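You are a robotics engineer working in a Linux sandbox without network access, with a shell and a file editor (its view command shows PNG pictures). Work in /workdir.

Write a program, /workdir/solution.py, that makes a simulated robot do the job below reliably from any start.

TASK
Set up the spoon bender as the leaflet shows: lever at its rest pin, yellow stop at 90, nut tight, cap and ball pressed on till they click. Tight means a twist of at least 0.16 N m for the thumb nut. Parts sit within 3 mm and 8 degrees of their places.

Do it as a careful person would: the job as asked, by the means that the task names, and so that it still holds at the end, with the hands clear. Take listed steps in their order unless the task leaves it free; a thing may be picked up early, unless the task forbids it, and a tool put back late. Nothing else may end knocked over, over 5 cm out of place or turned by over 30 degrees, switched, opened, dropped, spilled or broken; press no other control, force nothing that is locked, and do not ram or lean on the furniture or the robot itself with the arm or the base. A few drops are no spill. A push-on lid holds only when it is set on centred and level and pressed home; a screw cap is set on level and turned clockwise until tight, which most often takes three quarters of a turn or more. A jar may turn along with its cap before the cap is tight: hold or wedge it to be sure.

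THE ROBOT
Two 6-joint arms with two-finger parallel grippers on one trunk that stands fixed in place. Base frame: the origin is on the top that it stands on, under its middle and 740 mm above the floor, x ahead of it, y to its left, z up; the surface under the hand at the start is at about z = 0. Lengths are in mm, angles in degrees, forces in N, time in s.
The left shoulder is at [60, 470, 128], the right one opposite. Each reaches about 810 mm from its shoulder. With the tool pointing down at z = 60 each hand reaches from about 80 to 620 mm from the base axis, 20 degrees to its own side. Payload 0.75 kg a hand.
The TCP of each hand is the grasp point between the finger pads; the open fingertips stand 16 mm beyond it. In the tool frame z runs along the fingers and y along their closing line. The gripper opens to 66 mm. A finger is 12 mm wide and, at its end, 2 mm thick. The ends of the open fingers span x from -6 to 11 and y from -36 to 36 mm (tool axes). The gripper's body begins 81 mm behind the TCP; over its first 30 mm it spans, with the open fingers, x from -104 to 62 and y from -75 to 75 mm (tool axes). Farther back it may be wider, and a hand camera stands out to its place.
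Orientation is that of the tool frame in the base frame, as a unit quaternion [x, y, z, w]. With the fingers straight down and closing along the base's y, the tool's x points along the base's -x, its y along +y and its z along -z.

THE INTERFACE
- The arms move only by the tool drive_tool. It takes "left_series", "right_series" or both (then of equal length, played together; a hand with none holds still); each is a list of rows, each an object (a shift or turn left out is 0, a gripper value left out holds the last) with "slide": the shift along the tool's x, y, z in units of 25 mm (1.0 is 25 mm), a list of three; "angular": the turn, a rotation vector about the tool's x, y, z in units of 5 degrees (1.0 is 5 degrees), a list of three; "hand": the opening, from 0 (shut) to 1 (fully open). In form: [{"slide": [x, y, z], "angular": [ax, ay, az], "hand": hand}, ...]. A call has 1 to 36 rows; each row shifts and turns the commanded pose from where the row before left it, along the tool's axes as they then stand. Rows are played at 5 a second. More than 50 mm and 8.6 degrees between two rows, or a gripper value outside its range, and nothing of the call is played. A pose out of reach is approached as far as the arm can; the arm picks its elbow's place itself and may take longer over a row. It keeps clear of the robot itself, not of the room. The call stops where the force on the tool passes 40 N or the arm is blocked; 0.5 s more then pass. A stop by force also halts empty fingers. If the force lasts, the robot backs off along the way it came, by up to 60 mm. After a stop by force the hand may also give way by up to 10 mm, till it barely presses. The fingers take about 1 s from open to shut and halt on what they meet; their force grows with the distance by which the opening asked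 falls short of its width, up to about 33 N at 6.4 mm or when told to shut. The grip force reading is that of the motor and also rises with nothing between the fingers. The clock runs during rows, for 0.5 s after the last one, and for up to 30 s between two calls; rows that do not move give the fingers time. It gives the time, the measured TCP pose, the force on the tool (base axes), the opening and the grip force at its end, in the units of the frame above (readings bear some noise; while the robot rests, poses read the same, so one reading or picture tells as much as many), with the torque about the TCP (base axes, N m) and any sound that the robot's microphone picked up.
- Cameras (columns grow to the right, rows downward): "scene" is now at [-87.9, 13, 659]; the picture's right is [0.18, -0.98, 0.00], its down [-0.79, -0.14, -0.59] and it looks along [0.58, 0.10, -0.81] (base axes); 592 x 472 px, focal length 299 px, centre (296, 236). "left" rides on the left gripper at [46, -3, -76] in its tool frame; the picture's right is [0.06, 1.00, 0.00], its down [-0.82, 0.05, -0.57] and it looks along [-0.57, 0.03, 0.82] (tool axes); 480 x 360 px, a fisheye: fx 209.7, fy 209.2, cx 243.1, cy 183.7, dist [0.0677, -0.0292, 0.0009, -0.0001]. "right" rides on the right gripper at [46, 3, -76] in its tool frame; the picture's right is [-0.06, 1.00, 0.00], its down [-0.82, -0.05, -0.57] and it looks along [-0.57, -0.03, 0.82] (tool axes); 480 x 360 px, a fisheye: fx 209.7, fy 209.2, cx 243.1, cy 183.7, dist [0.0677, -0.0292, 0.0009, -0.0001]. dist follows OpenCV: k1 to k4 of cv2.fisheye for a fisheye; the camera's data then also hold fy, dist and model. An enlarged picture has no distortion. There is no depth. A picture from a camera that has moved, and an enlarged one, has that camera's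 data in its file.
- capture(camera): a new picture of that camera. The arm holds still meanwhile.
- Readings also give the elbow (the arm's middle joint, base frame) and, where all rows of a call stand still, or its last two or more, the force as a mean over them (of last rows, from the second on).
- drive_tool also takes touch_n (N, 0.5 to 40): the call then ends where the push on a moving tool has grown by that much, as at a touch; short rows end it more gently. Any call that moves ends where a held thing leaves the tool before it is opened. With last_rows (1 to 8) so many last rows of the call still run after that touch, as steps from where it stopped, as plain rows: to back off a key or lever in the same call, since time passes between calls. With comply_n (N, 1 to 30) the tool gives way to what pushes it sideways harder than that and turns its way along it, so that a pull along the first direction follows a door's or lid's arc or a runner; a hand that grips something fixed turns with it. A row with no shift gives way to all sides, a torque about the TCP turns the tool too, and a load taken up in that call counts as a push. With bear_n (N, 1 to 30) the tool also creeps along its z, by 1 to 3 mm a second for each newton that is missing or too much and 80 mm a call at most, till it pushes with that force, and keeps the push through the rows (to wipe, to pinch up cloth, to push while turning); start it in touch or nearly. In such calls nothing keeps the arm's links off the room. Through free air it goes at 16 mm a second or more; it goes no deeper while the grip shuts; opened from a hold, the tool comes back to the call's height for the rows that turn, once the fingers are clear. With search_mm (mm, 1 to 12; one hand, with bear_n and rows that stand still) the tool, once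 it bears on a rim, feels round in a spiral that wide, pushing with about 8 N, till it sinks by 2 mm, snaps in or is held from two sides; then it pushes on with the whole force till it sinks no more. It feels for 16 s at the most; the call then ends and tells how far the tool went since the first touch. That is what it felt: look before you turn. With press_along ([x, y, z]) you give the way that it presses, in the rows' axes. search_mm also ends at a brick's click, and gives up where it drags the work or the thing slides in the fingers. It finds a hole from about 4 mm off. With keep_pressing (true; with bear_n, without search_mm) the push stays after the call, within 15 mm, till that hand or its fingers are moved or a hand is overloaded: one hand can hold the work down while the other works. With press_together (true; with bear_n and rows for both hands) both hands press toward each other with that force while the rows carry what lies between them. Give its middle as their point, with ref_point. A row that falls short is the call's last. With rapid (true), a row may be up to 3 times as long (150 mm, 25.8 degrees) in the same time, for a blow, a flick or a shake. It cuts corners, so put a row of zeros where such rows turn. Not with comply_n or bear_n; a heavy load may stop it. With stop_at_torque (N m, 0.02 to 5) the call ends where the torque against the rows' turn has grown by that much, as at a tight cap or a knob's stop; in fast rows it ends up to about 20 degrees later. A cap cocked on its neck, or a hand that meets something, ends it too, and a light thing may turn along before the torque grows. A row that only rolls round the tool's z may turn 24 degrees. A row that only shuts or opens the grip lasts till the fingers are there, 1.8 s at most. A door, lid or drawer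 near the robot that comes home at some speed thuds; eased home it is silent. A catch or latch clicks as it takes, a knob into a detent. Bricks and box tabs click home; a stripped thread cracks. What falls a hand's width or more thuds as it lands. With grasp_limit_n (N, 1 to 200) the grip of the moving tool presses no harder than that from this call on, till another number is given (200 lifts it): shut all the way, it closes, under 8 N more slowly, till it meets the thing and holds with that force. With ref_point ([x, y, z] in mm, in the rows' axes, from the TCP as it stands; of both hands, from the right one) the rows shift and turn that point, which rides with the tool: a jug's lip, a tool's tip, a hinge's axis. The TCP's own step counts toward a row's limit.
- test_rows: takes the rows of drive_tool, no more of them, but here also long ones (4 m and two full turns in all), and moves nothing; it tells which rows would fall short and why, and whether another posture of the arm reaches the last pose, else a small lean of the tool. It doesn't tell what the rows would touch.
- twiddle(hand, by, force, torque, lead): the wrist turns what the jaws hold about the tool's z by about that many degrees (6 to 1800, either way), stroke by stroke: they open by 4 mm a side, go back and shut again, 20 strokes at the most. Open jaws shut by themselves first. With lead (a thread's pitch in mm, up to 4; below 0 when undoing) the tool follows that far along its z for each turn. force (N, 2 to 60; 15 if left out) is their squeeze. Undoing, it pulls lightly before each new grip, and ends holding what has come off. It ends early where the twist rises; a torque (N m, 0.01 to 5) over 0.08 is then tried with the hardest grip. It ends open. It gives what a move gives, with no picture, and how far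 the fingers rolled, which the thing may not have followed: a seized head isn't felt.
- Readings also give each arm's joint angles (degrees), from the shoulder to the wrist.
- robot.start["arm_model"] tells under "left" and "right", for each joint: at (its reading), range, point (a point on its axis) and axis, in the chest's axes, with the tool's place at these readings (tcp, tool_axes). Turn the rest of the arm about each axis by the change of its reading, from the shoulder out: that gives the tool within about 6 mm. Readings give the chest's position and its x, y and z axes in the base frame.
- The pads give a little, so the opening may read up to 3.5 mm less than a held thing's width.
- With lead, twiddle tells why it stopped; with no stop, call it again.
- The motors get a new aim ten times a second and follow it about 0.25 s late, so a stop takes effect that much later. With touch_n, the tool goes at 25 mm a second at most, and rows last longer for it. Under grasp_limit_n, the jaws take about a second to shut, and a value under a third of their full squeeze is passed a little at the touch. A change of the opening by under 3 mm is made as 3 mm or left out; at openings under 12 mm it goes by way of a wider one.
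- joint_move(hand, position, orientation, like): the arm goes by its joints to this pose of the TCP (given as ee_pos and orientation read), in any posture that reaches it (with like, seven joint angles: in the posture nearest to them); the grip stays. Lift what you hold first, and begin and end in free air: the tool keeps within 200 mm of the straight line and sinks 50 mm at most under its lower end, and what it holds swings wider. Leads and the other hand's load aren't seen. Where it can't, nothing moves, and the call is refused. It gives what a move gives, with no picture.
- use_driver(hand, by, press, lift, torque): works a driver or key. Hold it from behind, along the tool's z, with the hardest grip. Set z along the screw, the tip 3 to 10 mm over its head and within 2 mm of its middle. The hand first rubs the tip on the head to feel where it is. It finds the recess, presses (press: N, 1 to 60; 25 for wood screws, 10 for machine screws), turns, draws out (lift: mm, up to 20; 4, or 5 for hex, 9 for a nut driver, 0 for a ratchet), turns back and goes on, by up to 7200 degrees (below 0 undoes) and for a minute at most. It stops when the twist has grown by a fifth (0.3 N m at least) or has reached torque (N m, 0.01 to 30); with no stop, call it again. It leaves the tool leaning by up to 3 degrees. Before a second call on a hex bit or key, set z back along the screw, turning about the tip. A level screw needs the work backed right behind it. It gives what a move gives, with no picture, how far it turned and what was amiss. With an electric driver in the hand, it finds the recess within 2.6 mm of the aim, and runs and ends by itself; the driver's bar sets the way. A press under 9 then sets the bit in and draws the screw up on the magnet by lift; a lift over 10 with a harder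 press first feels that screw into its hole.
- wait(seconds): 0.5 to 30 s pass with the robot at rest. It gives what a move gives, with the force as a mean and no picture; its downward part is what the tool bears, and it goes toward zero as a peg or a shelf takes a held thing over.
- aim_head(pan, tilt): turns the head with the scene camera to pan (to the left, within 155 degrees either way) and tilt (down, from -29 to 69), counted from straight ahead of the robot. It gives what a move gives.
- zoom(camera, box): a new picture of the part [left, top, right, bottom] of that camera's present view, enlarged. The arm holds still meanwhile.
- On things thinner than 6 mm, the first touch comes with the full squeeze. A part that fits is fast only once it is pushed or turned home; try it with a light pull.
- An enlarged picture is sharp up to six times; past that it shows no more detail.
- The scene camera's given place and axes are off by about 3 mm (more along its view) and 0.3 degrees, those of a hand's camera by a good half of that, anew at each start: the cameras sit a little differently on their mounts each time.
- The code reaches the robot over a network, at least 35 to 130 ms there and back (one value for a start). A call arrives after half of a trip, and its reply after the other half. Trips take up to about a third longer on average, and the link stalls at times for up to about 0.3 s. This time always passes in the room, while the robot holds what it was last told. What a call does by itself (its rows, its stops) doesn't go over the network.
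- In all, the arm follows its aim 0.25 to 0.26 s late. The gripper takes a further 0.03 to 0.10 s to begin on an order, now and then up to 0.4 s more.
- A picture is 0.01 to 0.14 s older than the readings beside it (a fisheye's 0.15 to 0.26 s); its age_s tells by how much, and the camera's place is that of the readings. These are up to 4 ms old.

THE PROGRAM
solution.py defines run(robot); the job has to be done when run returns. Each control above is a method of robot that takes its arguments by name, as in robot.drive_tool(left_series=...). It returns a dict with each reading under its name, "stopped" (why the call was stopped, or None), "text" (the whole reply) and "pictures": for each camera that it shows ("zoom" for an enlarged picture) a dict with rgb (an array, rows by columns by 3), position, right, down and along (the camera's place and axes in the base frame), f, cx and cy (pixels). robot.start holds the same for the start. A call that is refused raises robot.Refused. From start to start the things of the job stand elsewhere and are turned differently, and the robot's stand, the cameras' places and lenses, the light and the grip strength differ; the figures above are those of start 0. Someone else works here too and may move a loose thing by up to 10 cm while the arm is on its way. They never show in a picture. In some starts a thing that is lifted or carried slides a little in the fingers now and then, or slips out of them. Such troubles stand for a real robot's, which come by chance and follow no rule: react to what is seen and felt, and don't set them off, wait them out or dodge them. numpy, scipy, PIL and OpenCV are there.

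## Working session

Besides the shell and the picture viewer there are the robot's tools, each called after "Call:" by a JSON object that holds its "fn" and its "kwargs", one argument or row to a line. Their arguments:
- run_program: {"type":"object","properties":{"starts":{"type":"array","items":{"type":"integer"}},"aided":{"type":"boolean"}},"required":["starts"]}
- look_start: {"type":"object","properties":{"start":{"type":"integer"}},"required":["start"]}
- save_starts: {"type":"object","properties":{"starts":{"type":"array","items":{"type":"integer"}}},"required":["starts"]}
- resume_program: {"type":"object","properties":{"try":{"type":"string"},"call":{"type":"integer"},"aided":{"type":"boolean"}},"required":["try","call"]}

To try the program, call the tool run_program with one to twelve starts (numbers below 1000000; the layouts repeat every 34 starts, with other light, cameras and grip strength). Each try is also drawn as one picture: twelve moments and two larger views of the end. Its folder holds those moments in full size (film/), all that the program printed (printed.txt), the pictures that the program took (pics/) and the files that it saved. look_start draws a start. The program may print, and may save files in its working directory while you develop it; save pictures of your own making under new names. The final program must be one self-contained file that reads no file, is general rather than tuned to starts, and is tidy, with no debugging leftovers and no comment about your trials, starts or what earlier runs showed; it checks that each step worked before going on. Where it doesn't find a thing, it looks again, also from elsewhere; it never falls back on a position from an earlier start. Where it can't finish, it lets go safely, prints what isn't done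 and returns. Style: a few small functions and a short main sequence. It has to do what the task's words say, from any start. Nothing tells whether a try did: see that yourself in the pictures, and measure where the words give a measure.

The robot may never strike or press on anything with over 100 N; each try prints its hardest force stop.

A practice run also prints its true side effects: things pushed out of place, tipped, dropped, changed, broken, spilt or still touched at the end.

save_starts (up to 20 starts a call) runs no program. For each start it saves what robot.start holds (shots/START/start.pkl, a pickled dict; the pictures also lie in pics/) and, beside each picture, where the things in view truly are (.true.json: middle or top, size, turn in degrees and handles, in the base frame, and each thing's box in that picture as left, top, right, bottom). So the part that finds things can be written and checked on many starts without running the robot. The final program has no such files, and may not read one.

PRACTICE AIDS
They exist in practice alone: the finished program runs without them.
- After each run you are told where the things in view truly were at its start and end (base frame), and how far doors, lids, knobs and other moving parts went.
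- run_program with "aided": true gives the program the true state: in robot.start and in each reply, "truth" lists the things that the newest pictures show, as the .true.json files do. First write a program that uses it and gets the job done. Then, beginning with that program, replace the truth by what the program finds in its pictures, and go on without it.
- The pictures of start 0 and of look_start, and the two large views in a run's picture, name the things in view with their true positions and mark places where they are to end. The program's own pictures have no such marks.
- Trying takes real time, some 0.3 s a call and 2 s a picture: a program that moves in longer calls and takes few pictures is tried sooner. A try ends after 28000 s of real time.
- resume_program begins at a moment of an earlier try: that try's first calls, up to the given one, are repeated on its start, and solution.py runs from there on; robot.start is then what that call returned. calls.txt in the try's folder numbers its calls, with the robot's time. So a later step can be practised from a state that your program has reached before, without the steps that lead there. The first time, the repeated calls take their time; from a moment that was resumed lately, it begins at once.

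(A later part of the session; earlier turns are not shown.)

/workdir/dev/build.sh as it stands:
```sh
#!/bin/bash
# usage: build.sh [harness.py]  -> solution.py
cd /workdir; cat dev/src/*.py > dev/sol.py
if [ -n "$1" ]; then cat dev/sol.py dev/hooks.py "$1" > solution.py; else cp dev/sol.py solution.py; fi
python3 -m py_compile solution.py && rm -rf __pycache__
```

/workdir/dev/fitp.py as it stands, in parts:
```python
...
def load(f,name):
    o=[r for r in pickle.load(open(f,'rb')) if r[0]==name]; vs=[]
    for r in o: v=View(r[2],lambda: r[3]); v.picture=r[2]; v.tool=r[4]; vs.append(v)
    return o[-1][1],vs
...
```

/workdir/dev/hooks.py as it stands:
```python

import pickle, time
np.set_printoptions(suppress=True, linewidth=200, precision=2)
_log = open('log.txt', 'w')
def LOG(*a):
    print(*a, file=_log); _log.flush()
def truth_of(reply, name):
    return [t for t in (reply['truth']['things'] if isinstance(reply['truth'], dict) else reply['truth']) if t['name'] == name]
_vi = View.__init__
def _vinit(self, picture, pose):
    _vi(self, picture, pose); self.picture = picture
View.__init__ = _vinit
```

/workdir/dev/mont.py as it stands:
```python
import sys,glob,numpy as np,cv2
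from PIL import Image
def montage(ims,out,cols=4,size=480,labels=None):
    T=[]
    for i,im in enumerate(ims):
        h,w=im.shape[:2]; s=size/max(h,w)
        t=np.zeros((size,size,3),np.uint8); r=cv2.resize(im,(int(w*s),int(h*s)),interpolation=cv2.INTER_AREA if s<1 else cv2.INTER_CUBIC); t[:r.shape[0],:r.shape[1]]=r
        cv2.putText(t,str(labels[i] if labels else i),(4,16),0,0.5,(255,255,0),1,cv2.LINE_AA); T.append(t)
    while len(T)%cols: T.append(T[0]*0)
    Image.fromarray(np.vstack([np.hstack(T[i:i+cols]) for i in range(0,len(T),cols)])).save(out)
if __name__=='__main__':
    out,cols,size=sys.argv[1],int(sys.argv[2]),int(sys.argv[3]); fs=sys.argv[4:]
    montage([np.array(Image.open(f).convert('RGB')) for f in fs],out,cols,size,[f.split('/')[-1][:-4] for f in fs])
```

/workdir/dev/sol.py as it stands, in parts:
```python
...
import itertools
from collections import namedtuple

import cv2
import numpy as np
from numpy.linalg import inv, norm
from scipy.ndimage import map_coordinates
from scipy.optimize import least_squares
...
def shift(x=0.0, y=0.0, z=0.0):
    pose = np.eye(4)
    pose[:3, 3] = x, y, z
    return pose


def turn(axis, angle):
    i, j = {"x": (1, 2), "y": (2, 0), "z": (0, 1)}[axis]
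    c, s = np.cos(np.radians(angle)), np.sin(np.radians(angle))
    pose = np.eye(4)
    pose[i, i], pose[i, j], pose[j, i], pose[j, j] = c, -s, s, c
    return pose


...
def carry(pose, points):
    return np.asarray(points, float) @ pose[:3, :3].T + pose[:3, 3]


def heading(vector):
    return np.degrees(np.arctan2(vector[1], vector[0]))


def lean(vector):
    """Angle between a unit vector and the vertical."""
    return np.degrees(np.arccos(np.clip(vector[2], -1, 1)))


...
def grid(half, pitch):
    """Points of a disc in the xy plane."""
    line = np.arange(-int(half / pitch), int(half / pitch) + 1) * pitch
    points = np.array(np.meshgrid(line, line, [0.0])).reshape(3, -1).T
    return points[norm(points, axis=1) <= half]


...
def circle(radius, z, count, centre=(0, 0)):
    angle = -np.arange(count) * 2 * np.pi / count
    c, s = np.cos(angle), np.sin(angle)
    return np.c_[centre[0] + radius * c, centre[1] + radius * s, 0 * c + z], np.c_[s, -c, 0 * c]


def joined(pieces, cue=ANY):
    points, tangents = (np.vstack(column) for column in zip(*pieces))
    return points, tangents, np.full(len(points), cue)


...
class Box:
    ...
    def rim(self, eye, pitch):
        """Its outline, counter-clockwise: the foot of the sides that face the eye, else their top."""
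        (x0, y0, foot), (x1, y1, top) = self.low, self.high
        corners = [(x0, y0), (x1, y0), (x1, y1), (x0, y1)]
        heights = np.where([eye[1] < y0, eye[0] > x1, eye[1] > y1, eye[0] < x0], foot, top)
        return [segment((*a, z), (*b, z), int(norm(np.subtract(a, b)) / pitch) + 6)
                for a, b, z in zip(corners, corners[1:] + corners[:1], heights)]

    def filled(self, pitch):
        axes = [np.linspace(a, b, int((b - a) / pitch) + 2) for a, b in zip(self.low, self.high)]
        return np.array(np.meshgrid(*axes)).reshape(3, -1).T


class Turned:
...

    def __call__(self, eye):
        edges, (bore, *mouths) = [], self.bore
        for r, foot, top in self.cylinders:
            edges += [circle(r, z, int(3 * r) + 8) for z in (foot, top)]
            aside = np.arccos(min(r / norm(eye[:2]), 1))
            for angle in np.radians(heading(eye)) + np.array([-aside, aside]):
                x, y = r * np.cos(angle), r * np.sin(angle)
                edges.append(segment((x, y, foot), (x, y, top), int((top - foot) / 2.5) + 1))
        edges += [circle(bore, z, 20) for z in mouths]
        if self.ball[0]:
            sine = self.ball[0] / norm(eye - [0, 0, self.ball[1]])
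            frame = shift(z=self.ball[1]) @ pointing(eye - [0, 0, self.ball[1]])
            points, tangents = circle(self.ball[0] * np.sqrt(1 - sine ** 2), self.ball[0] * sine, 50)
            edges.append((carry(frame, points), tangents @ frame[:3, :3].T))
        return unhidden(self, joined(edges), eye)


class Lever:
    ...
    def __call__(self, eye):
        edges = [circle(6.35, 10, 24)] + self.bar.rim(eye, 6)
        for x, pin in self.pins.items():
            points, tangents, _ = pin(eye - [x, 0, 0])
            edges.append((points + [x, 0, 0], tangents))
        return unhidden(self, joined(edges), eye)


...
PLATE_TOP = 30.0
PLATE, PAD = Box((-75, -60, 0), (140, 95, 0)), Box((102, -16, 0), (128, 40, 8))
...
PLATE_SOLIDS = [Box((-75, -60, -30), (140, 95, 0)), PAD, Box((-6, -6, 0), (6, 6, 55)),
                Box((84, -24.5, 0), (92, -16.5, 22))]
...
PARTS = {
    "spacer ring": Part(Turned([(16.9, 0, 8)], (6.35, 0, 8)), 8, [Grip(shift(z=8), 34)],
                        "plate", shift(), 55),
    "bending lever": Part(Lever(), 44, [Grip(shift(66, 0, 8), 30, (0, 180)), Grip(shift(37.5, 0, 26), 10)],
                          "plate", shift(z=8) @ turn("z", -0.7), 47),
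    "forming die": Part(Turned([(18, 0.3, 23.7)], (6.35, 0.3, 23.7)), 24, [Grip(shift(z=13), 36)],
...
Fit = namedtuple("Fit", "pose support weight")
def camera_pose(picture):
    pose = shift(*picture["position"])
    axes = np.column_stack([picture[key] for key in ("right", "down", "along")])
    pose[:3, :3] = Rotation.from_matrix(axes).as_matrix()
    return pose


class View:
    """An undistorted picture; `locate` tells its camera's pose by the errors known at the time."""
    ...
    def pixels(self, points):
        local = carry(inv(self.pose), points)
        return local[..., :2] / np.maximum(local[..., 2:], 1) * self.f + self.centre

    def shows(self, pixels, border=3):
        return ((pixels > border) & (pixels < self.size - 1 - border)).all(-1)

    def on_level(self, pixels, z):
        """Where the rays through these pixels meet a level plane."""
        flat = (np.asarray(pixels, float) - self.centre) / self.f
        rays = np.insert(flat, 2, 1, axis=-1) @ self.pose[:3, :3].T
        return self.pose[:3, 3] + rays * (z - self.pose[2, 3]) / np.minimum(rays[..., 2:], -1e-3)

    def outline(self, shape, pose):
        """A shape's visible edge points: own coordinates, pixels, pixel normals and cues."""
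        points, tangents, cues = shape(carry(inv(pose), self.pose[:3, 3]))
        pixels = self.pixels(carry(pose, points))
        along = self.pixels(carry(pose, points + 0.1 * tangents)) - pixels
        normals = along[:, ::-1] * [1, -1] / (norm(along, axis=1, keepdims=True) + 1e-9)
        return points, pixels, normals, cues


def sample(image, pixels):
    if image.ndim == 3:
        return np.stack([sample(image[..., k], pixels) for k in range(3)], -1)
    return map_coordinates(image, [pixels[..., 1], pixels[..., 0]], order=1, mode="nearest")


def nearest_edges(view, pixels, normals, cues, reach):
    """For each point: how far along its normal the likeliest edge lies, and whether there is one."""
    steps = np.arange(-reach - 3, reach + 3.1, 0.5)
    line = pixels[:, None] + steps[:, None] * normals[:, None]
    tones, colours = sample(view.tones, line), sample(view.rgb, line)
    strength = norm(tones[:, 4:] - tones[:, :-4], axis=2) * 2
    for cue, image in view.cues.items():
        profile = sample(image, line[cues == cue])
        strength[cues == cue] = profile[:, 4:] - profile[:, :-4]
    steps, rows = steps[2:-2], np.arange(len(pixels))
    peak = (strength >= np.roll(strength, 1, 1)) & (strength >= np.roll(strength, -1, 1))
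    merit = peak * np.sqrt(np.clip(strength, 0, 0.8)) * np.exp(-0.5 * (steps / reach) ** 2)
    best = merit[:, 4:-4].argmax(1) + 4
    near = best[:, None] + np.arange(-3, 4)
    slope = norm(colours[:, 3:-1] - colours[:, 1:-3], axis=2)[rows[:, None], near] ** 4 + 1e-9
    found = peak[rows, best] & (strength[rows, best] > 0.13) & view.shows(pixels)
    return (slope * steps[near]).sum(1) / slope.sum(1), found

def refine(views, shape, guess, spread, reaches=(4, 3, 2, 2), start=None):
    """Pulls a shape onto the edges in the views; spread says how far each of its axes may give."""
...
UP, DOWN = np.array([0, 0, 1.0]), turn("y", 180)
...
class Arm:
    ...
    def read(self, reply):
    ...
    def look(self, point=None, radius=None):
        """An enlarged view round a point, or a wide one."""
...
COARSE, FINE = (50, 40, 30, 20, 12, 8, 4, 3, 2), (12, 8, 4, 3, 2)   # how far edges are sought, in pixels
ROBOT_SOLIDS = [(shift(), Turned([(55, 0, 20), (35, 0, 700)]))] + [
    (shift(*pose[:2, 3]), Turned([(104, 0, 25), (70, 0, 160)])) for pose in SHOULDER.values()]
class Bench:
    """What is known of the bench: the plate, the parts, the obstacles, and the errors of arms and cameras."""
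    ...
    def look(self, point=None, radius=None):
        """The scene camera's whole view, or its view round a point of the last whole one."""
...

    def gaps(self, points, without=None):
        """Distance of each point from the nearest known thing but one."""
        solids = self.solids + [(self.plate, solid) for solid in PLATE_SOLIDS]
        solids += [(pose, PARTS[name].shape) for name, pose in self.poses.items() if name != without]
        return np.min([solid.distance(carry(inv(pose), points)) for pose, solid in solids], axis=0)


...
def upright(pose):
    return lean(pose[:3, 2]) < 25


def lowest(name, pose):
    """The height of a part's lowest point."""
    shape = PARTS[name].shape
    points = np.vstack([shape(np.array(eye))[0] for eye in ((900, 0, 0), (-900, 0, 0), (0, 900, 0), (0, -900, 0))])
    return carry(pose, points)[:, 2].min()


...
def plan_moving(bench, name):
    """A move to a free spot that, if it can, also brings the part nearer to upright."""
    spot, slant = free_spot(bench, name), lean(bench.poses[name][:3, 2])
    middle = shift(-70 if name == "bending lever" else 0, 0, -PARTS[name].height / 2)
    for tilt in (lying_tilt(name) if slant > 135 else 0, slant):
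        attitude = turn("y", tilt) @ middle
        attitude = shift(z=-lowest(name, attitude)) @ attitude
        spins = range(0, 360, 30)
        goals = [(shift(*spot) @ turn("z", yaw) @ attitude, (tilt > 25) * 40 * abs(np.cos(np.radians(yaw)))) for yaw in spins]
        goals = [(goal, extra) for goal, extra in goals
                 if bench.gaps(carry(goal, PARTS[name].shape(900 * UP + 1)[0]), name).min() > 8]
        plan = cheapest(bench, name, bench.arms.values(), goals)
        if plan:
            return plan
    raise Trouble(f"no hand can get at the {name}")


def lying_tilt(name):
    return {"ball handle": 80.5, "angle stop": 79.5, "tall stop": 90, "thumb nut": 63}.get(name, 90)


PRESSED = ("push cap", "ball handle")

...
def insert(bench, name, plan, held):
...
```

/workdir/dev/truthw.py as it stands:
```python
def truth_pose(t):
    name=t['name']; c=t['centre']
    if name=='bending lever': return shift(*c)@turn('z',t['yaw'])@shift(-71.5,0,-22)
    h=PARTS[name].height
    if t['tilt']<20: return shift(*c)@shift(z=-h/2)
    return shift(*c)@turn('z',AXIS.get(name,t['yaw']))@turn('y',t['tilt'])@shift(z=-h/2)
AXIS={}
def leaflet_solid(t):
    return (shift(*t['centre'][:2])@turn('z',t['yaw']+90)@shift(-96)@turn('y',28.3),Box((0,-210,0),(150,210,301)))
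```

```bash
cd /workdir; ls runs/014_start0/pics; cat runs/014_start0/pics/00[567]_zoom.json runs/014_start0/pics/*scene.json; python3 - <<'E'
import glob,numpy as np
from PIL import Image
ims=[]
for n in (5,8):
    fs=sorted(glob.glob(f'runs/014_start{n}/pics/*zoom.png')); t=[np.array(Image.open(f).convert('RGB')) for f in fs]
    ims.append(np.vstack([np.hstack(t[:3]),np.hstack(t[3:])]))
Image.fromarray(np.vstack(ims)).save('view/m.png')
E
```

```text
000_left.json
000_left.png
000_right.json
000_right.png
000_scene.json
000_scene.png
005_scene.json
005_scene.png
006_zoom.json
006_zoom.png
007_zoom.json
007_zoom.png
008_zoom.json
008_zoom.png
009_zoom.json
009_zoom.png
010_zoom.json
010_zoom.png
011_zoom.json
011_zoom.png
{"position": [-90.3, 18.7, 657.7], "right": [0.2586, -0.966, 0.0], "down": [-0.7908, -0.2117, -0.5743], "along": [0.5548, 0.1485, -0.8186], "f": 1196.1, "cx": 888.0, "cy": 416.0, "age_s": 0.043}{"position": [-90.3, 18.7, 657.7], "right": [0.2586, -0.966, 0.0], "down": [-0.7908, -0.2117, -0.5743], "along": [0.5548, 0.1485, -0.8186], "f": 1196.1, "cx": 296.0, "cy": 416.0, "age_s": 0.046}{"position": [-87.9, 13.0, 659.0], "right": [0.177, -0.9842, 0.0], "down": [-0.7948, -0.1429, -0.5898], "along": [0.5805, 0.1044, -0.8075], "f": 299.0, "cx": 296.0, "cy": 236.0, "age_s": 0.034}{"position": [-90.3, 18.7, 657.7], "right": [0.2586, -0.966, 0.0], "down": [-0.7908, -0.2117, -0.5743], "along": [0.5548, 0.1485, -0.8186], "f": 299.0, "cx": 296.0, "cy": 236.0, "age_s": 0.027}
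```

View /workdir/view/m.png

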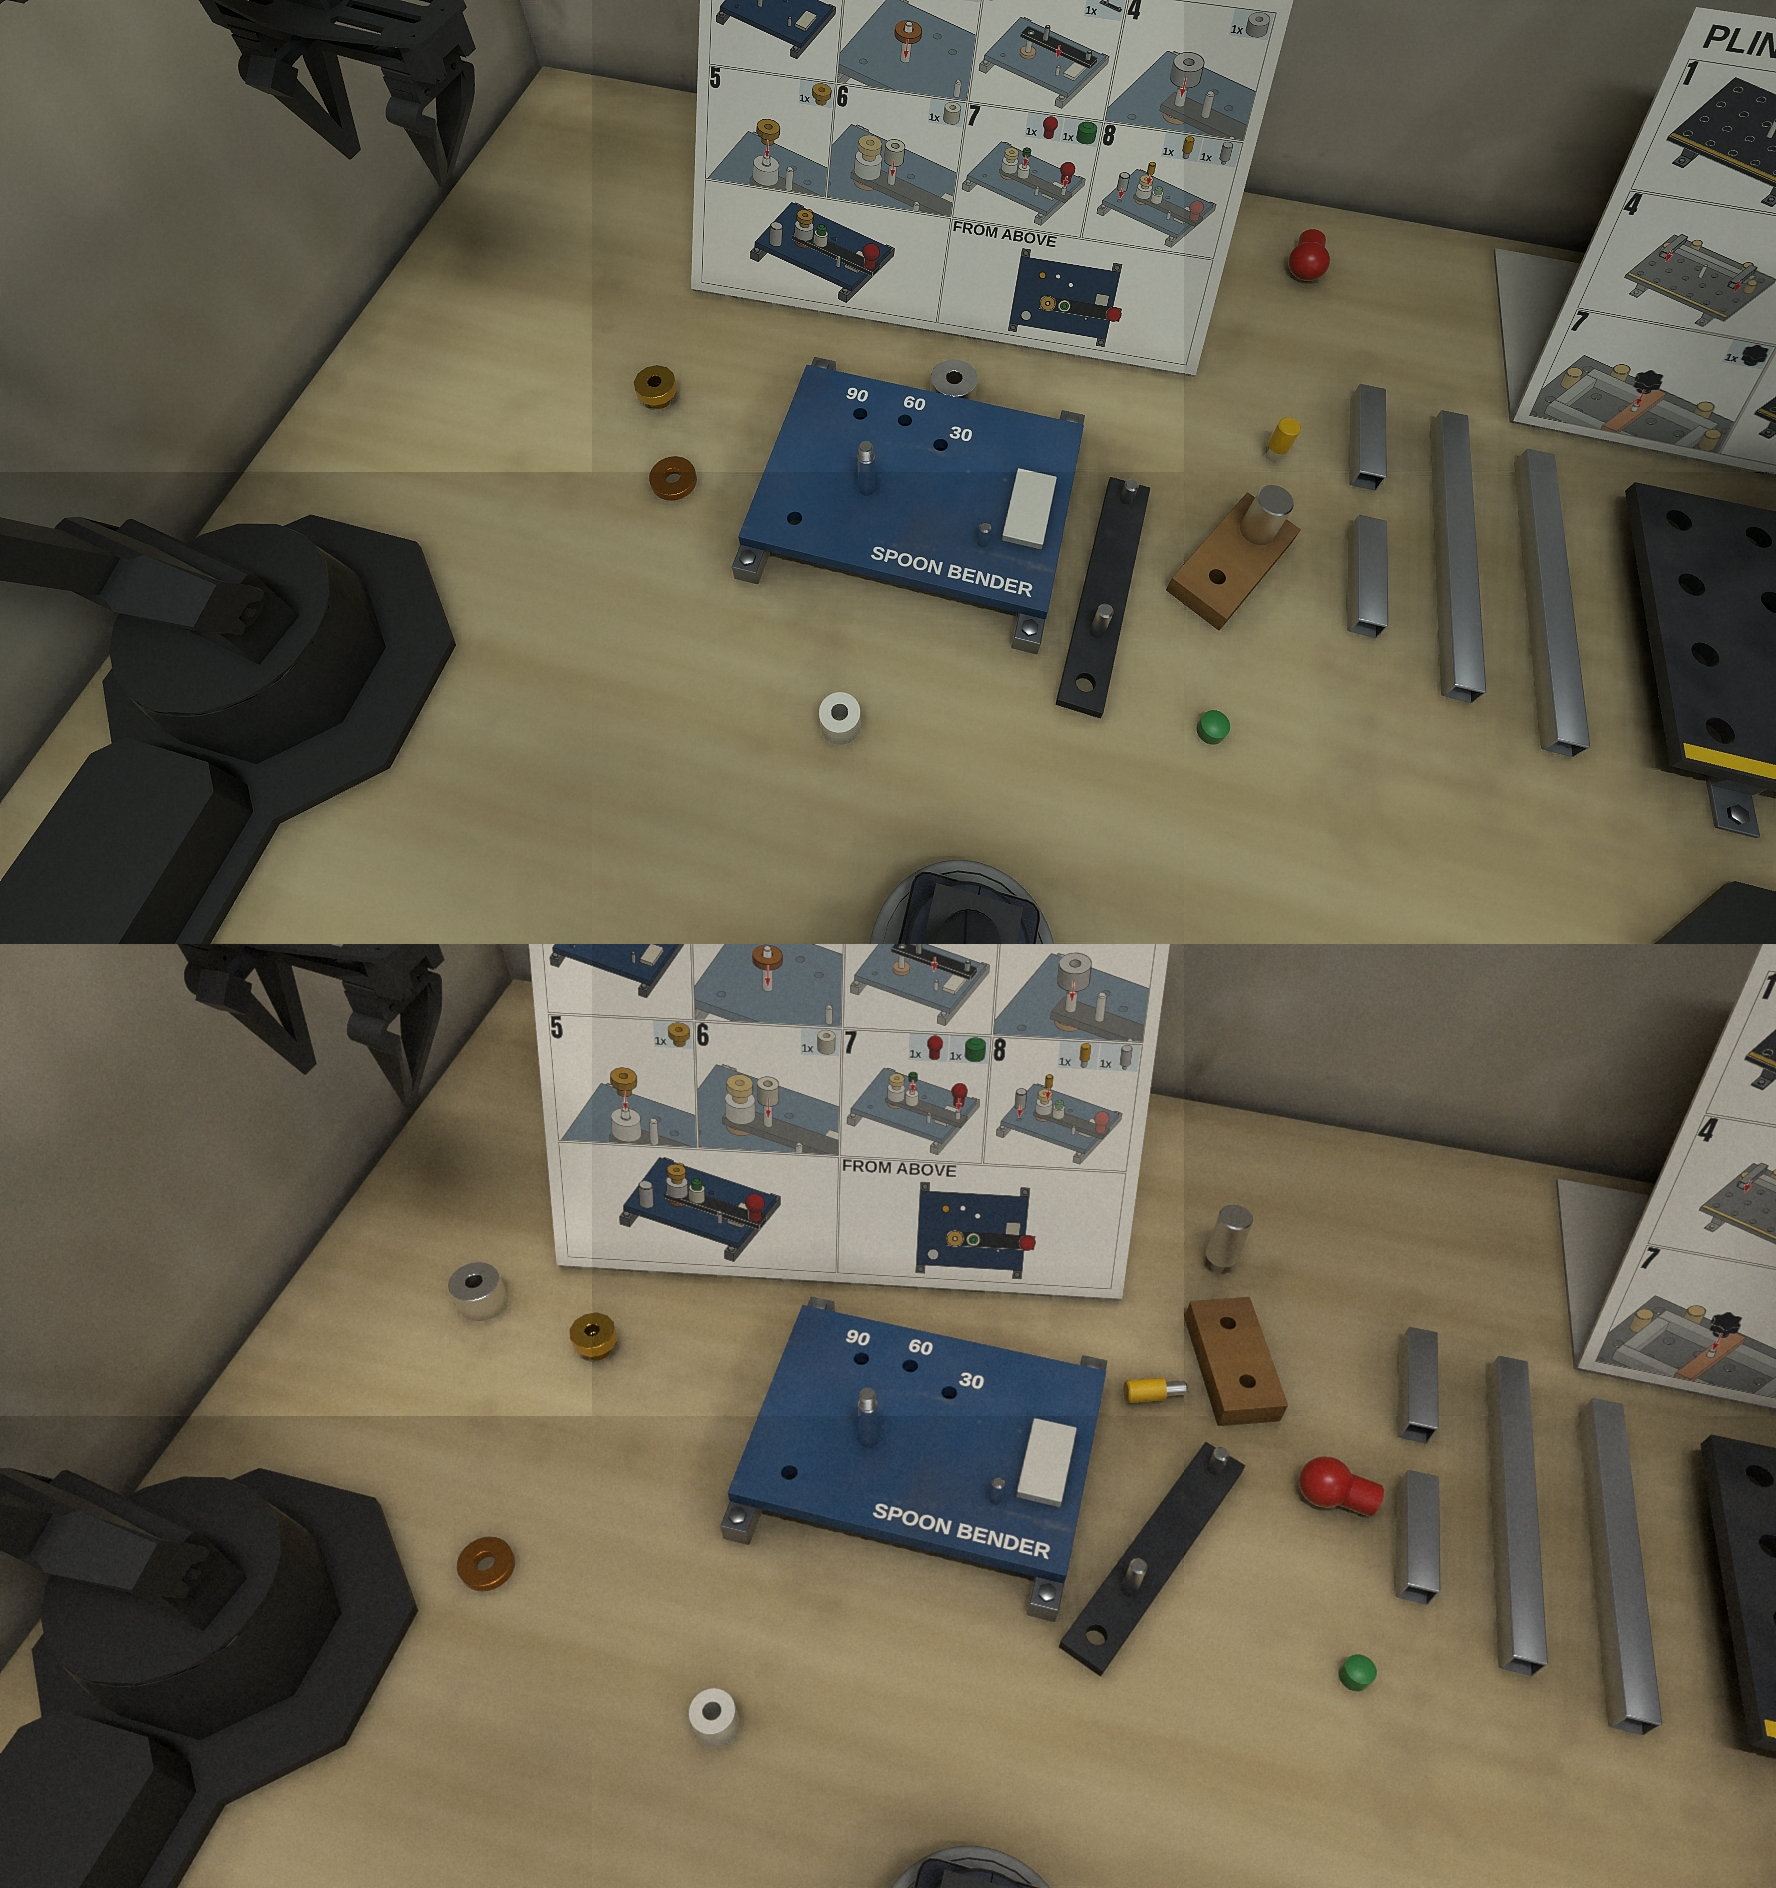

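```bash
cd /workdir; cp dev/sol.py dev/sol_prev.py; head -12 dev/fitp.py; cat > dev/mos.py <<'E'
import glob,json,pickle,sys
sys.path.insert(0,'/workdir/dev')
from sol import *
from PIL import Image
np.set_printoptions(suppress=True, linewidth=200, precision=2)
def pic(f):
    d=json.load(open(f[:-4]+'.json')); d['rgb']=np.array(Image.open(f).convert('RGB')); return d
def view(f):
    p=pic(f); v=View(p,lambda: camera_pose(p)); v.picture=p; return v
def mosaic(n):
    run=f'/workdir/runs/014_start{n}'; w=pic(run+'/pics/005_scene.png'); t=[pic(f) for f in sorted(glob.glob(run+'/pics/*zoom.png'))]
    T=[]
    for k,p in enumerate(t):
        i,j=k%3,k//3; crop=w['rgb'][132+118*j:132+118*(j+1),74+148*i:74+148*(i+1)]
        T.append(p['rgb']*(crop.mean((0,1))/p['rgb'].mean((0,1))))
    p=dict(t[0]); p['rgb']=np.vstack([np.hstack(T[:3]),np.hstack(T[3:])])
    v=View(p,lambda: camera_pose(p)); v.picture=p
    tr=pickle.load(open(run+'/truth.pkl','rb')); tr=tr['things'] if isinstance(tr,dict) else tr
    return v,View(w,lambda: camera_pose(w)),tr
def draw(v,items,out=None):
    im=np.clip(v.picture['rgb'],0,255).astype(np.uint8).copy()
    for shape,pose in items:
        for p in v.outline(shape,pose)[1]: cv2.circle(im,tuple(int(round(c)) for c in p),1,(255,0,255),-1)
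    if out: Image.fromarray(im).save(out)
    return im
E
python3 - <<'E'
import sys; sys.path.insert(0,'dev')
from mos import *
exec(open('dev/truthw.py').read())
import collections
S=collections.defaultdict(list)
for n in range(12):
    v,w,tr=mosaic(n)
    sp=grid(250,10)+[300,100,0]; tab=np.median(sample(v.tones,v.pixels(sp)),axis=0)
    S['table'].append(np.r_[tab.mean(),tab[0]-tab[1],tab[2]-tab[1]])
    for t in tr:
        name=t['name']
        if name not in PARTS: continue
        P=truth_pose(t); sh=PARTS[name].shape
        if name=='ball handle' or t['tilt']>20: 
            pts=np.array([t['centre']]); 
            P=max((shift(*t['centre'])@turn('z',y)@turn('y',t['tilt'])@shift(z=-PARTS[name].height/2) for y in range(0,360,15)),key=lambda P:refine([v],sh,P,[3,3,.1,3,.1,.1],FINE).support)
        f=max((refine([v],sh,P,[4,4,.1,.1,.1,.1],r) for r in (FINE,FINE[1:],FINE[2:])),key=lambda f:f.support); P=f.pose
        own={'spacer ring':circle(11.5,8,12)[0],'bending lever':np.array([[x,0,10] for x in range(60,130,8)]),'forming die':circle(12,24,12)[0],'thumb nut':circle(10.5,24,12)[0],'roller':circle(9,24,12)[0],'push cap':circle(4,15,12)[0],'ball handle':circle(6,33.5,12)[0],'angle stop':circle(3,36,12)[0],'tall stop':circle(6,58,12)[0]}[name]
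        c=np.median(sample(v.tones,v.pixels(carry(P,own))),axis=0)-tab
        S[name].append([c.mean(),c[0]-c[1],c[2]-c[1],f.support])
for k,s in S.items():
    s=np.array(s); print(k,'med',np.median(s,0),'min',s.min(0),'max',s.max(0))
E
```

```text
import pickle,sys
sys.path.insert(0,'dev')
from sol import *
from mont import montage
np.set_printoptions(suppress=True, linewidth=200, precision=2)
def overlay(view,shape,pose,pic,col=(0,255,0),im=None):
    im=pic['rgb'].copy() if im is None else im
    _,px,_,_=view.outline(shape,pose)
    for p in px:
        if abs(p).max()<3000: cv2.circle(im,tuple(int(v) for v in np.round(p*16)),16,col,-1,cv2.LINE_AA,4)
    return im
def fit_params(make,p0,groups,spread,reaches=(14,10,7,5,4,3,2,2),pw=None,camsd=(0.4,0.1)):Traceback (most recent call last):
  File "<stdin>", line 7, in <module>
  File "/workdir/dev/mos.py", line 11, in mosaic
    run=f'/workdir/runs/014_start{n}'; w=pic(run+'/pics/005_scene.png'); t=[pic(f) for f in sorted(glob.glob(run+'/pics/*zoom.png'))]
                                         ~~~^^^^^^^^^^^^^^^^^^^^^^^^^^^
  File "/workdir/dev/mos.py", line 7, in pic
    d=json.load(open(f[:-4]+'.json')); d['rgb']=np.array(Image.open(f).convert('RGB')); return d
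                ~~~~^^^^^^^^^^^^^^^^
FileNotFoundError: [Errno 2] No such file or directory: '/workdir/runs/014_start1/pics/005_scene.json'
```

```bash
cd /workdir; sed -i "s|w=pic(run+'/pics/005_scene.png')|w=pic(sorted(glob.glob(run+'/pics/*scene.png'))[-1])|" dev/mos.py; cat > /tmp/t.py <<'E'
import sys; sys.path.insert(0,'dev')
from mos import *
exec(open('dev/truthw.py').read())
import collections
S=collections.defaultdict(list)
for n in range(12):
    v,w,tr=mosaic(n)
    sp=grid(250,10)+[300,100,0]; tab=np.median(sample(v.tones,v.pixels(sp)),axis=0)
    S['table'].append(np.r_[tab.mean(),tab[0]-tab[1],tab[2]-tab[1]])
    for t in tr:
        name=t['name']
        if name not in PARTS: continue
        P=truth_pose(t); sh=PARTS[name].shape
        if name=='ball handle' or t['tilt']>20: 
            P=max((shift(*t['centre'])@turn('z',y)@turn('y',t['tilt'])@shift(z=-PARTS[name].height/2) for y in range(0,360,15)),key=lambda P:refine([v],sh,P,[3,3,.1,3,.1,.1],FINE).support)
        f=max((refine([v],sh,P,[4,4,.1,.1,.1,.1],r) for r in (FINE,FINE[1:],FINE[2:])),key=lambda f:f.support); P=f.pose
        own={'spacer ring':circle(11.5,8,12)[0],'bending lever':np.array([[x,0,10] for x in range(60,130,8)]),'forming die':circle(12,24,12)[0],'thumb nut':circle(10.5,24,12)[0],'roller':circle(9,24,12)[0],'push cap':circle(4,15,12)[0],'ball handle':circle(6,33.5,12)[0],'angle stop':circle(3,36,12)[0],'tall stop':circle(6,58,12)[0]}[name]
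        c=np.median(sample(v.tones,v.pixels(carry(P,own))),axis=0)-tab
        S[name].append([c.mean(),c[0]-c[1],c[2]-c[1],f.support])
for k,s in S.items():
    s=np.array(s); print(k,'med',np.median(s,0),'min',s.min(0),'max',s.max(0))
E
export OMP_NUM_THREADS=1 OPENBLAS_NUM_THREADS=1; python3 /tmp/t.py
```

```text
table med [ 4.87  0.12 -0.23] min [ 4.73  0.06 -0.32] max [ 5.07  0.15 -0.18]
spacer ring med [-0.85  0.32 -0.5   0.89] min [-0.9   0.31 -0.55  0.79] max [-0.68  0.33 -0.46  0.95]
bending lever med [-0.91 -0.12  0.25  0.88] min [-0.95 -0.13  0.22  0.72] max [-0.85 -0.1   0.27  0.9 ]
forming die med [-0.37 -0.07  0.16  0.82] min [-0.45 -0.1   0.13  0.24] max [-0.   -0.04  0.21  0.87]
roller med [ 0.32 -0.08  0.17  0.83] min [ 0.   -0.09 -0.03  0.45] max [ 0.42 -0.    0.19  0.93]
tall stop med [-0.26 -0.06  0.15  0.81] min [-0.35 -0.09  0.12  0.35] max [-0.14 -0.04  0.18  0.92]
angle stop med [-0.23  0.13 -1.06  0.88] min [-0.28  0.11 -1.18  0.33] max [-0.11  0.15 -0.74  0.95]
thumb nut med [-0.77  0.16 -0.66  0.91] min [-0.82  0.12 -0.69  0.32] max [-0.59  0.17 -0.3   0.95]
push cap med [-0.4  -0.78 -0.3   0.97] min [-0.52 -0.8  -0.33  0.42] max [-0.07 -0.12 -0.08  0.98]
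ball handle med [-0.46  0.89  0.14  0.51] min [-0.63  0.74  0.06  0.39] max [-0.37  0.93  0.19  0.76]
```

```bash
cd /workdir; python3 - <<'E'
import re
def sub(f,a,b):
    s=open(f).read(); assert s.count(a)==1,(f,a,s.count(a)); open(f,'w').write(s.replace(a,b))
sub('dev/src/a_geometry.py','from collections import namedtuple\n','from collections import namedtuple\nfrom functools import cached_property\n')
sub('dev/src/a_geometry.py','import map_coordinates','import gaussian_filter, map_coordinates')
sub('dev/src/b_shapes.py','''    def filled(self, pitch):''','''    def __call__(self, eye):
        return joined(self.rim(eye, 12))

    def filled(self, pitch):''')
sub('dev/src/c_vision.py','''        return points, pixels, normals, cues

''','''        return points, pixels, normals, cues

    @cached_property
    def grain(self):
        """Each pixel's edge as a complex number: its clearness, and its direction doubled."""
        width = max(self.f / norm(self.on_level(self.size / 2, 0) - self.pose[:3, 3]), 1.4)
        down, right = np.gradient(cv2.GaussianBlur(self.tones, (0, 0), 0.4 * width), axis=(0, 1))
        slopes = (right + 1j * down) * width
        return gaussian_filter((slopes ** 2).sum(2) / ((abs(slopes) ** 2).sum(2) + 0.04 ** 2), 0.8 * width)

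    def match(self, shape, attitude, spots):
        """How well a shape's outline follows the picture's edges at each of some neighbouring spots."""
        points, _, normals, _ = self.outline(shape, shift(*spots.mean(0)) @ attitude)
        pixels = self.pixels(carry(attitude, points) + spots[:, None])
        x, y = np.moveaxis(np.clip(pixels + 0.5, 0, self.size - 1).astype(int), -1, 0)
        return ((self.grain[y, x] * (normals @ [1, -1j]) ** 2).real * self.shows(pixels)).mean(1)

    def covered(self, things):
        """The mask of the pixels that these things (pose, shape) fill."""
        mask = np.zeros(self.rgb.shape[:2], np.uint8)
        for pose, shape in things:
            pixels = np.clip(self.outline(shape, pose)[1], -9000, 9000)
            cv2.fillConvexPoly(mask, cv2.convexHull(pixels.astype(np.int32)), 1)
        return mask

''')
E
cat > dev/src/f_find.py <<'E'
# ---------------------------------------------------------------- finding things

# Lightness, red against green and blue against green: logarithms, counted from the table's.
TINTS = {"ball handle": (-0.46, 0.85, 0.14), "push cap": (-0.4, -0.76, -0.3), "angle stop": (-0.23, 0.13, -1.06),
         "thumb nut": (-0.7, 0.16, -0.66), "spacer ring": (-0.8, 0.32, -0.5), "bending lever": (-0.9, -0.12, 0.25),
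         "roller": (0.35, -0.08, 0.17), "forming die": (-0.3, -0.07, 0.16), "tall stop": (-0.25, -0.06, 0.15)}
LYING = {"ball handle": 80.5, "angle stop": 79.5, "thumb nut": 63}      # other parts lie level
LEAFLET_FACE, LEAFLET = Box((-210, 0, 0), (210, 301, 0)), Box((-210, 0, -170), (210, 301, 0))


def mosaic(bench):
    """One sharp view of the whole working area, joined from six enlarged pictures."""
    whole, rows = bench.look(), []
    for top in (132, 250):
        tiles = [bench.robot.zoom(camera="scene", box=[left, top, left + 148, top + 118])["pictures"]["zoom"]
                 for left in (74, 222, 370)]
        rows.append(np.hstack([tile["rgb"] * (whole.rgb[top:top + 118, left:left + 148].mean((0, 1))
                                              / tile["rgb"].mean((0, 1))) for left, tile in zip((74, 222, 370), tiles)]))
    picture = dict(tiles[0], rgb=np.vstack(rows), cy=tiles[0]["cy"] + len(rows[0]))
    return View(picture, whole.locate)


def tints(view):
    """Each pixel's tint against the table's, which fills most of the working area."""
    pixels = view.pixels(grid(250, 10) + [300, 100, 0])
    tones = view.tones - np.median(sample(view.tones, pixels[view.shows(pixels)]), axis=0)
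    return tones @ np.array([[1 / 3, 1, 0], [1 / 3, -1, -1], [1 / 3, 0, 1]], np.float32)


def find_walls(bench):
    """The walls at the left and at the back begin where the table's brightness drops."""
    view = bench.whole
    for pose, across in ((turn("z", 90), np.arange(-480, -250, 6)), (np.eye(4), np.arange(-350, 550, 12))):
        out = np.arange(540, 800, 2.0)
        spots = carry(pose, np.stack(np.broadcast_arrays(out[:, None], across, 0), -1))
        profile = sample(view.tones[..., 0], view.pixels(spots))
        drop = np.clip(profile[:-4] - profile[4:], -0.25, 0.25).mean(1)
        bench.solids.append((pose @ shift(out[drop.argmax()]), Box((0, -2000, 0), (500, 2000, 1500))))


def find_leaflets(bench):
    view = bench.whole
    for ys in (np.arange(-60, 420, 5), np.arange(-660, -330, 5)):
        spots, guesses = np.array([[x, y, 0] for x in range(370, 640, 5) for y in ys], float), []
        for yaw in range(-114, -65, 2):
            attitude = turn("z", yaw) @ turn("x", 61.7)
            scores = view.match(LEAFLET_FACE, attitude, spots)
            guesses.append((scores.max(), shift(*spots[scores.argmax()]) @ attitude))
        bench.solids.append((max(guesses, key=lambda guess: guess[0])[1], LEAFLET))


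def mark(name):
    """A point of a part round which its tint shows."""
    return np.array([90, 0, 10] if name == "bending lever" else [0, 0, 0.85 * PARTS[name].height])


def resting(name, tilt, yaw=0):
    """A part's pose on the table, with its mark over the origin."""
    pose = turn("z", yaw) @ turn("y", tilt) @ shift(*-mark(name))
    return shift(z=-lowest(name, pose)) @ pose


def attitudes(name):
    if name == "bending lever":
        return [turn("z", yaw) @ resting(name, 0) for yaw in range(0, 360, 4)]
    lying = resting(name, LYING.get(name, 90))
    inverted = [resting(name, 180)] * (name in ("thumb nut", "push cap", "angle stop", "tall stop"))
    return [resting(name, 0)] + inverted + [turn("z", yaw) @ lying for yaw in range(0, 360, 12)] * (name != "spacer ring")


def best_fit(view, name, guesses, rise):
    """The best supported of the likeliest guesses (score, pose); rise: how far their heights may be off."""
    fits = []
    for _, pose in sorted(guesses, key=lambda guess: -guess[0])[:8]:
        spin = 4 if name == "bending lever" else 0.01
        spread = [4, 4, rise, 0.2, 0.2, spin] if abs(pose[2, 2]) > 0.9 else [rise, 4, 4, 8, 1, 0.01]
        fits += [refine([view], PARTS[name].shape, pose, spread, reaches) for reaches in (FINE, FINE[2:])]
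    return max(fits, key=lambda fit: fit.support + 0.05 * upright(fit.pose), default=Fit(None, 0, None))


def find_part(bench, view, name, tint):
    """Searches a view for a part, among the pixels of its tint that nothing known accounts for."""
    known = [(pose, PARTS[other].shape) for other, pose in bench.poses.items() if other != name]
    known += [(bench.plate, solid) for solid in PLATE_SOLIDS[1:]] + bench.solids[:3]
    mask = (norm((tint - TINTS[name]) / [0.4, 0.13, 0.2], axis=2) < 1) & (view.covered(known) == 0)
    mask = cv2.dilate(cv2.erode(mask.astype(np.uint8), np.ones((4, 4))), np.ones((17, 17)))
    pixels = np.argwhere(mask[::2, ::2])[:, ::-1] * 2
    spots = view.on_level(pixels, 10)
    pixels = pixels[(spots[:, 0] > 30) & (spots[:, 1] > -290) & (bench.gaps(spots, name, bench.solids) > 0)]
    guesses, poses = [], attitudes(name)
    for cell in np.unique(pixels // 90, axis=0):
        near = pixels[(pixels // 90 == cell).all(1)]
        for pose in poses:
            height = carry(pose, mark(name))[2]
            over_plate = PLATE.distance(carry(inv(bench.plate), view.on_level(near.mean(0), PLATE_TOP + height))
                                        * [1, 1, 0]) <= 0
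            spots = view.on_level(near, height + PLATE_TOP * over_plate) - height * UP
            scores = view.match(PARTS[name].shape, pose, spots)
            guesses.append((scores.max(), shift(*spots[scores.argmax()]) @ pose))
    return best_fit(view, name, guesses, 1.5)


E
python3 - <<'E'
def sub(f,a,b):
    s=open(f).read(); assert s.count(a)==1,(f,a,s.count(a)); open(f,'w').write(s.replace(a,b))
sub('/workdir/dev/src/e_world.py','''    def gaps(self, points, without=None):
        """Distance of each point from the nearest known thing but one."""
        solids = self.solids + [(self.plate, solid) for solid in PLATE_SOLIDS]
        solids += [(pose, PARTS[name].shape) for name, pose in self.poses.items() if name != without]
        return np.min([solid.distance(carry(inv(pose), points)) for pose, solid in solids], axis=0)
''','''    def things(self, without=None):
        """Pose and shape of everything known but one part."""
        parts = [(pose, PARTS[name].shape) for name, pose in self.poses.items() if name != without]
        return self.solids + [(self.plate, solid) for solid in PLATE_SOLIDS] + parts

    def gaps(self, points, without=None):
        return distance(self.things(without), points)


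def distance(things, points):
    return np.min([solid.distance(carry(inv(pose), points)) for pose, solid in things], axis=0)
''')
sub('/workdir/dev/src/f_find.py','bench.gaps(spots, name, bench.solids)','distance(bench.solids, spots)')
sub('/workdir/dev/src/g_plan.py','''def lying_tilt(name):
    return {"ball handle": 80.5, "angle stop": 79.5, "tall stop": 90, "thumb nut": 63}.get(name, 90)


''','')
sub('/workdir/dev/src/g_plan.py','lying_tilt(name)','LYING.get(name, 90)')
E
dev/build.sh
cat > dev/findtest.py <<'E'
import sys,time; sys.path.insert(0,'/workdir/dev')
from mos import *
import sol
exec(open('/workdir/dev/truthw.py').read())
def fake(n):
    v,w,tr=mosaic_(n)
    b=Bench.__new__(Bench); b.poses={}; b.solids=list(ROBOT_SOLIDS); b.whole=w; b.clutter=np.zeros((0,3))
    red, green, blue = np.moveaxis(w.rgb, 2, 0)
    spots = w.on_level(np.argwhere((blue > 1.5 * red + 4) & (blue > 1.15 * green))[:, ::-1], PLATE_TOP)
    spots = spots[(spots[:, 0] > 80) & (spots[:, 0] < 700)]; spot = spots[norm(spots - np.median(spots, axis=0), axis=1) < 150].mean(0)
    gs=[shift(*spot) @ turn("z", yaw) @ shift(*-(PLATE.low + PLATE.high) / 2) for yaw in (-120,-90,-60)]
    f=max((refine([v], plate_shape, g, [30, 30, .1, 0.1, 0.1, 30], COARSE) for g in gs),key=lambda f:f.support); b.plate=f.pose
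    return b,v,tr
if __name__=='__main__':
  for n in map(int,sys.argv[1:]):
    b,v,tr=fake(n); t0=time.time(); find_walls(b); find_leaflets(b)
    print('==',n,'walls',b.solids[3][0][1,3],b.solids[4][0][0,3],'leaflets',[(carry(p,[0,0,0])[:2]+96*np.array([-np.sin(np.radians(heading(p[:2,0]))),np.cos(np.radians(heading(p[:2,0])))])).round().tolist()+[round(heading(p[:2,0]))] for p,_ in b.solids[5:]],'true',[t['centre'][:2]+[t['yaw']] for t in tr if t['name']=='leaflet'])
    tint=tints(v); out=[]
    for name in TINTS:
        t1=time.time(); f=find_part(b,v,name,tint); b.poses[name]=f.pose
        t=[t for t in tr if t['name']==name][0]
        c=carry(f.pose,[71.5,0,22] if name=='bending lever' else [0,0,PARTS[name].height/2])
        e=norm(c-t['centre']); out.append('%s %.2f e%.0f t%.0f%s'%(name.split()[0],f.support,e,time.time()-t1,' !!' if e>10 or abs(lean(f.pose[:3,2])-t['tilt'])>12 else ''))
    print('  ',' | '.join(out))
    draw(v,[(PARTS[k].shape,p) for k,p in b.poses.items()],f'/workdir/view/find{n}.png')
E
sed -i 's/^def mosaic(n)/def mosaic_(n)/' dev/mos.py; export OMP_NUM_THREADS=1 OPENBLAS_NUM_THREADS=1; python3 dev/findtest.py 0 1 2 3 4 5 > /tmp/a.txt 2>&1 & python3 dev/findtest.py 6 7 8 9 10 11 > /tmp/b.txt 2>&1; wait; cat /tmp/a.txt /tmp/b.txt
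```

```text
== 0 walls 638.0 740.0 leaflets [[621.0, 150.0, -90], [631.0, -490.0, -90]] true [[624.0, -490.0, -90.0]]
Traceback (most recent call last):
  File "/workdir/dev/findtest.py", line 22, in <module>
    c=carry(f.pose,[71.5,0,22] if name=='bending lever' else [0,0,PARTS[name].height/2])
  File "/workdir/dev/sol.py", line 60, in carry
    return np.asarray(points, float) @ pose[:3, :3].T + pose[:3, 3]
                                       ~~~~^^^^^^^^
TypeError: 'NoneType' object is not subscriptable
== 6 walls 592.0 686.0 leaflets [[581.0, 125.0, -90], [576.0, -535.0, -90]] true [[574.0, -540.0, -90.0], [571.0, 119.0, -89.0]]
Traceback (most recent call last):
  File "/workdir/dev/findtest.py", line 22, in <module>
    c=carry(f.pose,[71.5,0,22] if name=='bending lever' else [0,0,PARTS[name].height/2])
  File "/workdir/dev/sol.py", line 60, in carry
    return np.asarray(points, float) @ pose[:3, :3].T + pose[:3, 3]
                                       ~~~~^^^^^^^^
TypeError: 'NoneType' object is not subscriptable
```

```bash
cd /workdir; sed -i 's/bench.solids\[:3\]/ROBOT_SOLIDS[1:]/' dev/src/f_find.py; dev/build.sh;  export OMP_NUM_THREADS=1 OPENBLAS_NUM_THREADS=1; python3 dev/findtest.py 0 1 2 3 4 5 > /tmp/a.txt 2>&1 & python3 dev/findtest.py 6 7 8 9 10 11 > /tmp/b.txt 2>&1; wait; cat /tmp/a.txt /tmp/b.txt
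```

```text
== 0 walls 638.0 740.0 leaflets [[621.0, 150.0, -90], [631.0, -490.0, -90]] true [[624.0, -490.0, -90.0]]
   ball 0.65 e4 t1 | push 0.95 e2 t0 | angle 0.76 e8 t0 | thumb 0.88 e4 t0 | spacer 0.89 e2 t0 | bending 0.92 e3 t19 | roller 0.89 e5 t4 | forming 0.83 e3 t14 | tall 0.85 e5 t27
== 1 walls 632.0 734.0 leaflets [[616.0, 208.0, -88], [626.0, -490.0, -90]] true [[624.0, -490.0, -90.0], [609.0, 208.0, -88.0]]
   ball 0.70 e1 t0 | push 0.97 e0 t0 | angle 0.88 e1 t0 | thumb 0.92 e3 t0 | spacer 0.92 e2 t0 | bending 0.91 e1 t20 | roller 0.90 e2 t4 | forming 0.85 e2 t17 | tall 0.79 e6 t30
== 2 walls 580.0 682.0 leaflets [[566.0, 100.0, -90], [576.0, -545.0, -90]] true [[574.0, -540.0, -90.0]]
   ball 0.56 e6 t1 | push 0.97 e6 t0 | angle 0.81 e6 t0 | thumb 0.88 e5 t1 | spacer 0.89 e6 t0 | bending 0.92 e6 t22 | roller 0.92 e5 t4 | forming 0.74 e6 t8 | tall 0.69 e5 t12
== 3 walls 630.0 728.0 leaflets [[621.0, 158.0, -88], [626.0, -490.0, -90]] true [[624.0, -490.0, -90.0]]
   ball 0.78 e2 t0 | push 0.95 e2 t0 | angle 0.95 e2 t0 | thumb 0.90 e4 t1 | spacer 0.95 e5 t0 | bending 0.87 e3 t23 | roller 0.79 e3 t3 | forming 0.84 e4 t11 | tall 0.89 e3 t20
== 4 walls 686.0 732.0 leaflets [[621.0, 332.0, -92], [626.0, -440.0, -90]] true [[624.0, -440.0, -90.0], [616.0, 330.0, -92.0]]
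   ball 0.62 e15 t1 !! | push 0.98 e2 t0 | angle 0.91 e3 t0 | thumb 0.94 e2 t0 | spacer 0.93 e2 t0 | bending 0.89 e2 t23 | roller 0.85 e2 t4 | forming 0.88 e2 t13 | tall 0.92 e3 t23
== 5 walls 584.0 566.0 leaflets [[546.0, 123.0, -88], [571.0, -540.0, -90]] true [[574.0, -540.0, -90.0], [545.0, 125.0, -87.0]]
Traceback (most recent call last):
  File "/workdir/dev/findtest.py", line 22, in <module>
    c=carry(f.pose,[71.5,0,22] if name=='bending lever' else [0,0,PARTS[name].height/2])
  File "/workdir/dev/sol.py", line 60, in carry
    return np.asarray(points, float) @ pose[:3, :3].T + pose[:3, 3]
                                       ~~~~^^^^^^^^
TypeError: 'NoneType' object is not subscriptable
== 6 walls 592.0 686.0 leaflets [[581.0, 125.0, -90], [576.0, -535.0, -90]] true [[574.0, -540.0, -90.0], [571.0, 119.0, -89.0]]
   ball 0.71 e5 t1 | push 0.95 e5 t0 | angle 0.92 e5 t0 | thumb 0.93 e6 t0 | spacer 0.84 e6 t0 | bending 0.90 e4 t16 | roller 0.82 e6 t3 | forming 0.71 e150 t7 !! | tall 0.76 e7 t10
== 7 walls 582.0 734.0 leaflets [[631.0, 135.0, -90], [626.0, -540.0, -90]] true [[624.0, -540.0, -90.0]]
   ball 0.39 e11 t1 !! | push 0.98 e2 t0 | angle 0.88 e2 t0 | thumb 0.95 e3 t1 | spacer 0.89 e3 t0 | bending 0.89 e2 t21 | roller 0.84 e3 t4 | forming 0.85 e4 t12 | tall 0.84 e2 t23
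== 8 walls 574.0 668.0 leaflets [[505.0, 212.0, -80], [566.0, -532.0, -88]] true [[574.0, -540.0, -90.0], [510.0, 212.0, -79.0]]
   ball 0.52 e11 t1 !! | push 0.94 e6 t0 | angle 0.74 e9 t0 | thumb 0.89 e8 t1 | spacer 0.78 e6 t0 | bending 0.72 e8 t22 | roller 0.79 e5 t7 | forming 0.81 e9 t10 | tall 0.86 e11 t15 !!
== 9 walls 582.0 596.0 leaflets [[561.0, 130.0, -90], [581.0, -535.0, -90]] true [[574.0, -540.0, -90.0]]
   ball 0.63 e4 t1 | push 0.97 e4 t0 | angle 0.77 e8 t0 | thumb 0.91 e3 t1 | spacer 0.85 e3 t0 | bending 0.90 e4 t15 | roller 0.85 e3 t2 | forming 0.85 e3 t6 | tall 0.82 e3 t9
== 10 walls 636.0 744.0 leaflets [[626.0, 193.0, -88], [636.0, -498.0, -92]] true [[624.0, -490.0, -90.0]]
   ball 0.48 e19 t0 !! | push 0.97 e4 t0 | angle 0.93 e8 t0 | thumb 0.92 e6 t1 | spacer 0.91 e5 t0 | bending 0.92 e4 t22 | roller 0.83 e7 t3 | forming 0.81 e6 t8 | tall 0.78 e8 t15
== 11 walls 584.0 596.0 leaflets [[566.0, 100.0, -90], [581.0, -540.0, -90]] true [[574.0, -540.0, -90.0]]
   ball 0.66 e1 t0 | push 0.98 e3 t0 | angle 0.77 e7 t0 | thumb 0.91 e1 t0 | spacer 0.84 e1 t0 | bending 0.90 e2 t14 | roller 0.76 e1 t3 | forming 0.79 e2 t7 | tall 0.77 e7 t9
```

```bash
cd /workdir; python3 - <<'E'
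import sys; sys.path.insert(0,'dev')
from mos import *
ims=[]
for n,name,r in [(4,'ball handle',60),(7,'ball handle',60),(8,'ball handle',60),(10,'ball handle',60),(3,'ball handle',60),(6,'forming die',60),(0,'angle stop',60),(11,'tall stop',60)]:
    v,w,tr=mosaic_(n); t=[t for t in tr if t['name']==name][0]; x,y=v.pixels(np.array(t['centre'])).astype(int)
    im=np.array(Image.open(f'view/find{n}.png'))[y-r:y+r,x-r:x+r]; ims.append(cv2.resize(im,(300,300),interpolation=cv2.INTER_CUBIC))
Image.fromarray(np.vstack([np.hstack(ims[:4]),np.hstack(ims[4:])])).save('view/m.png')
E
```

```text
(no output)
```

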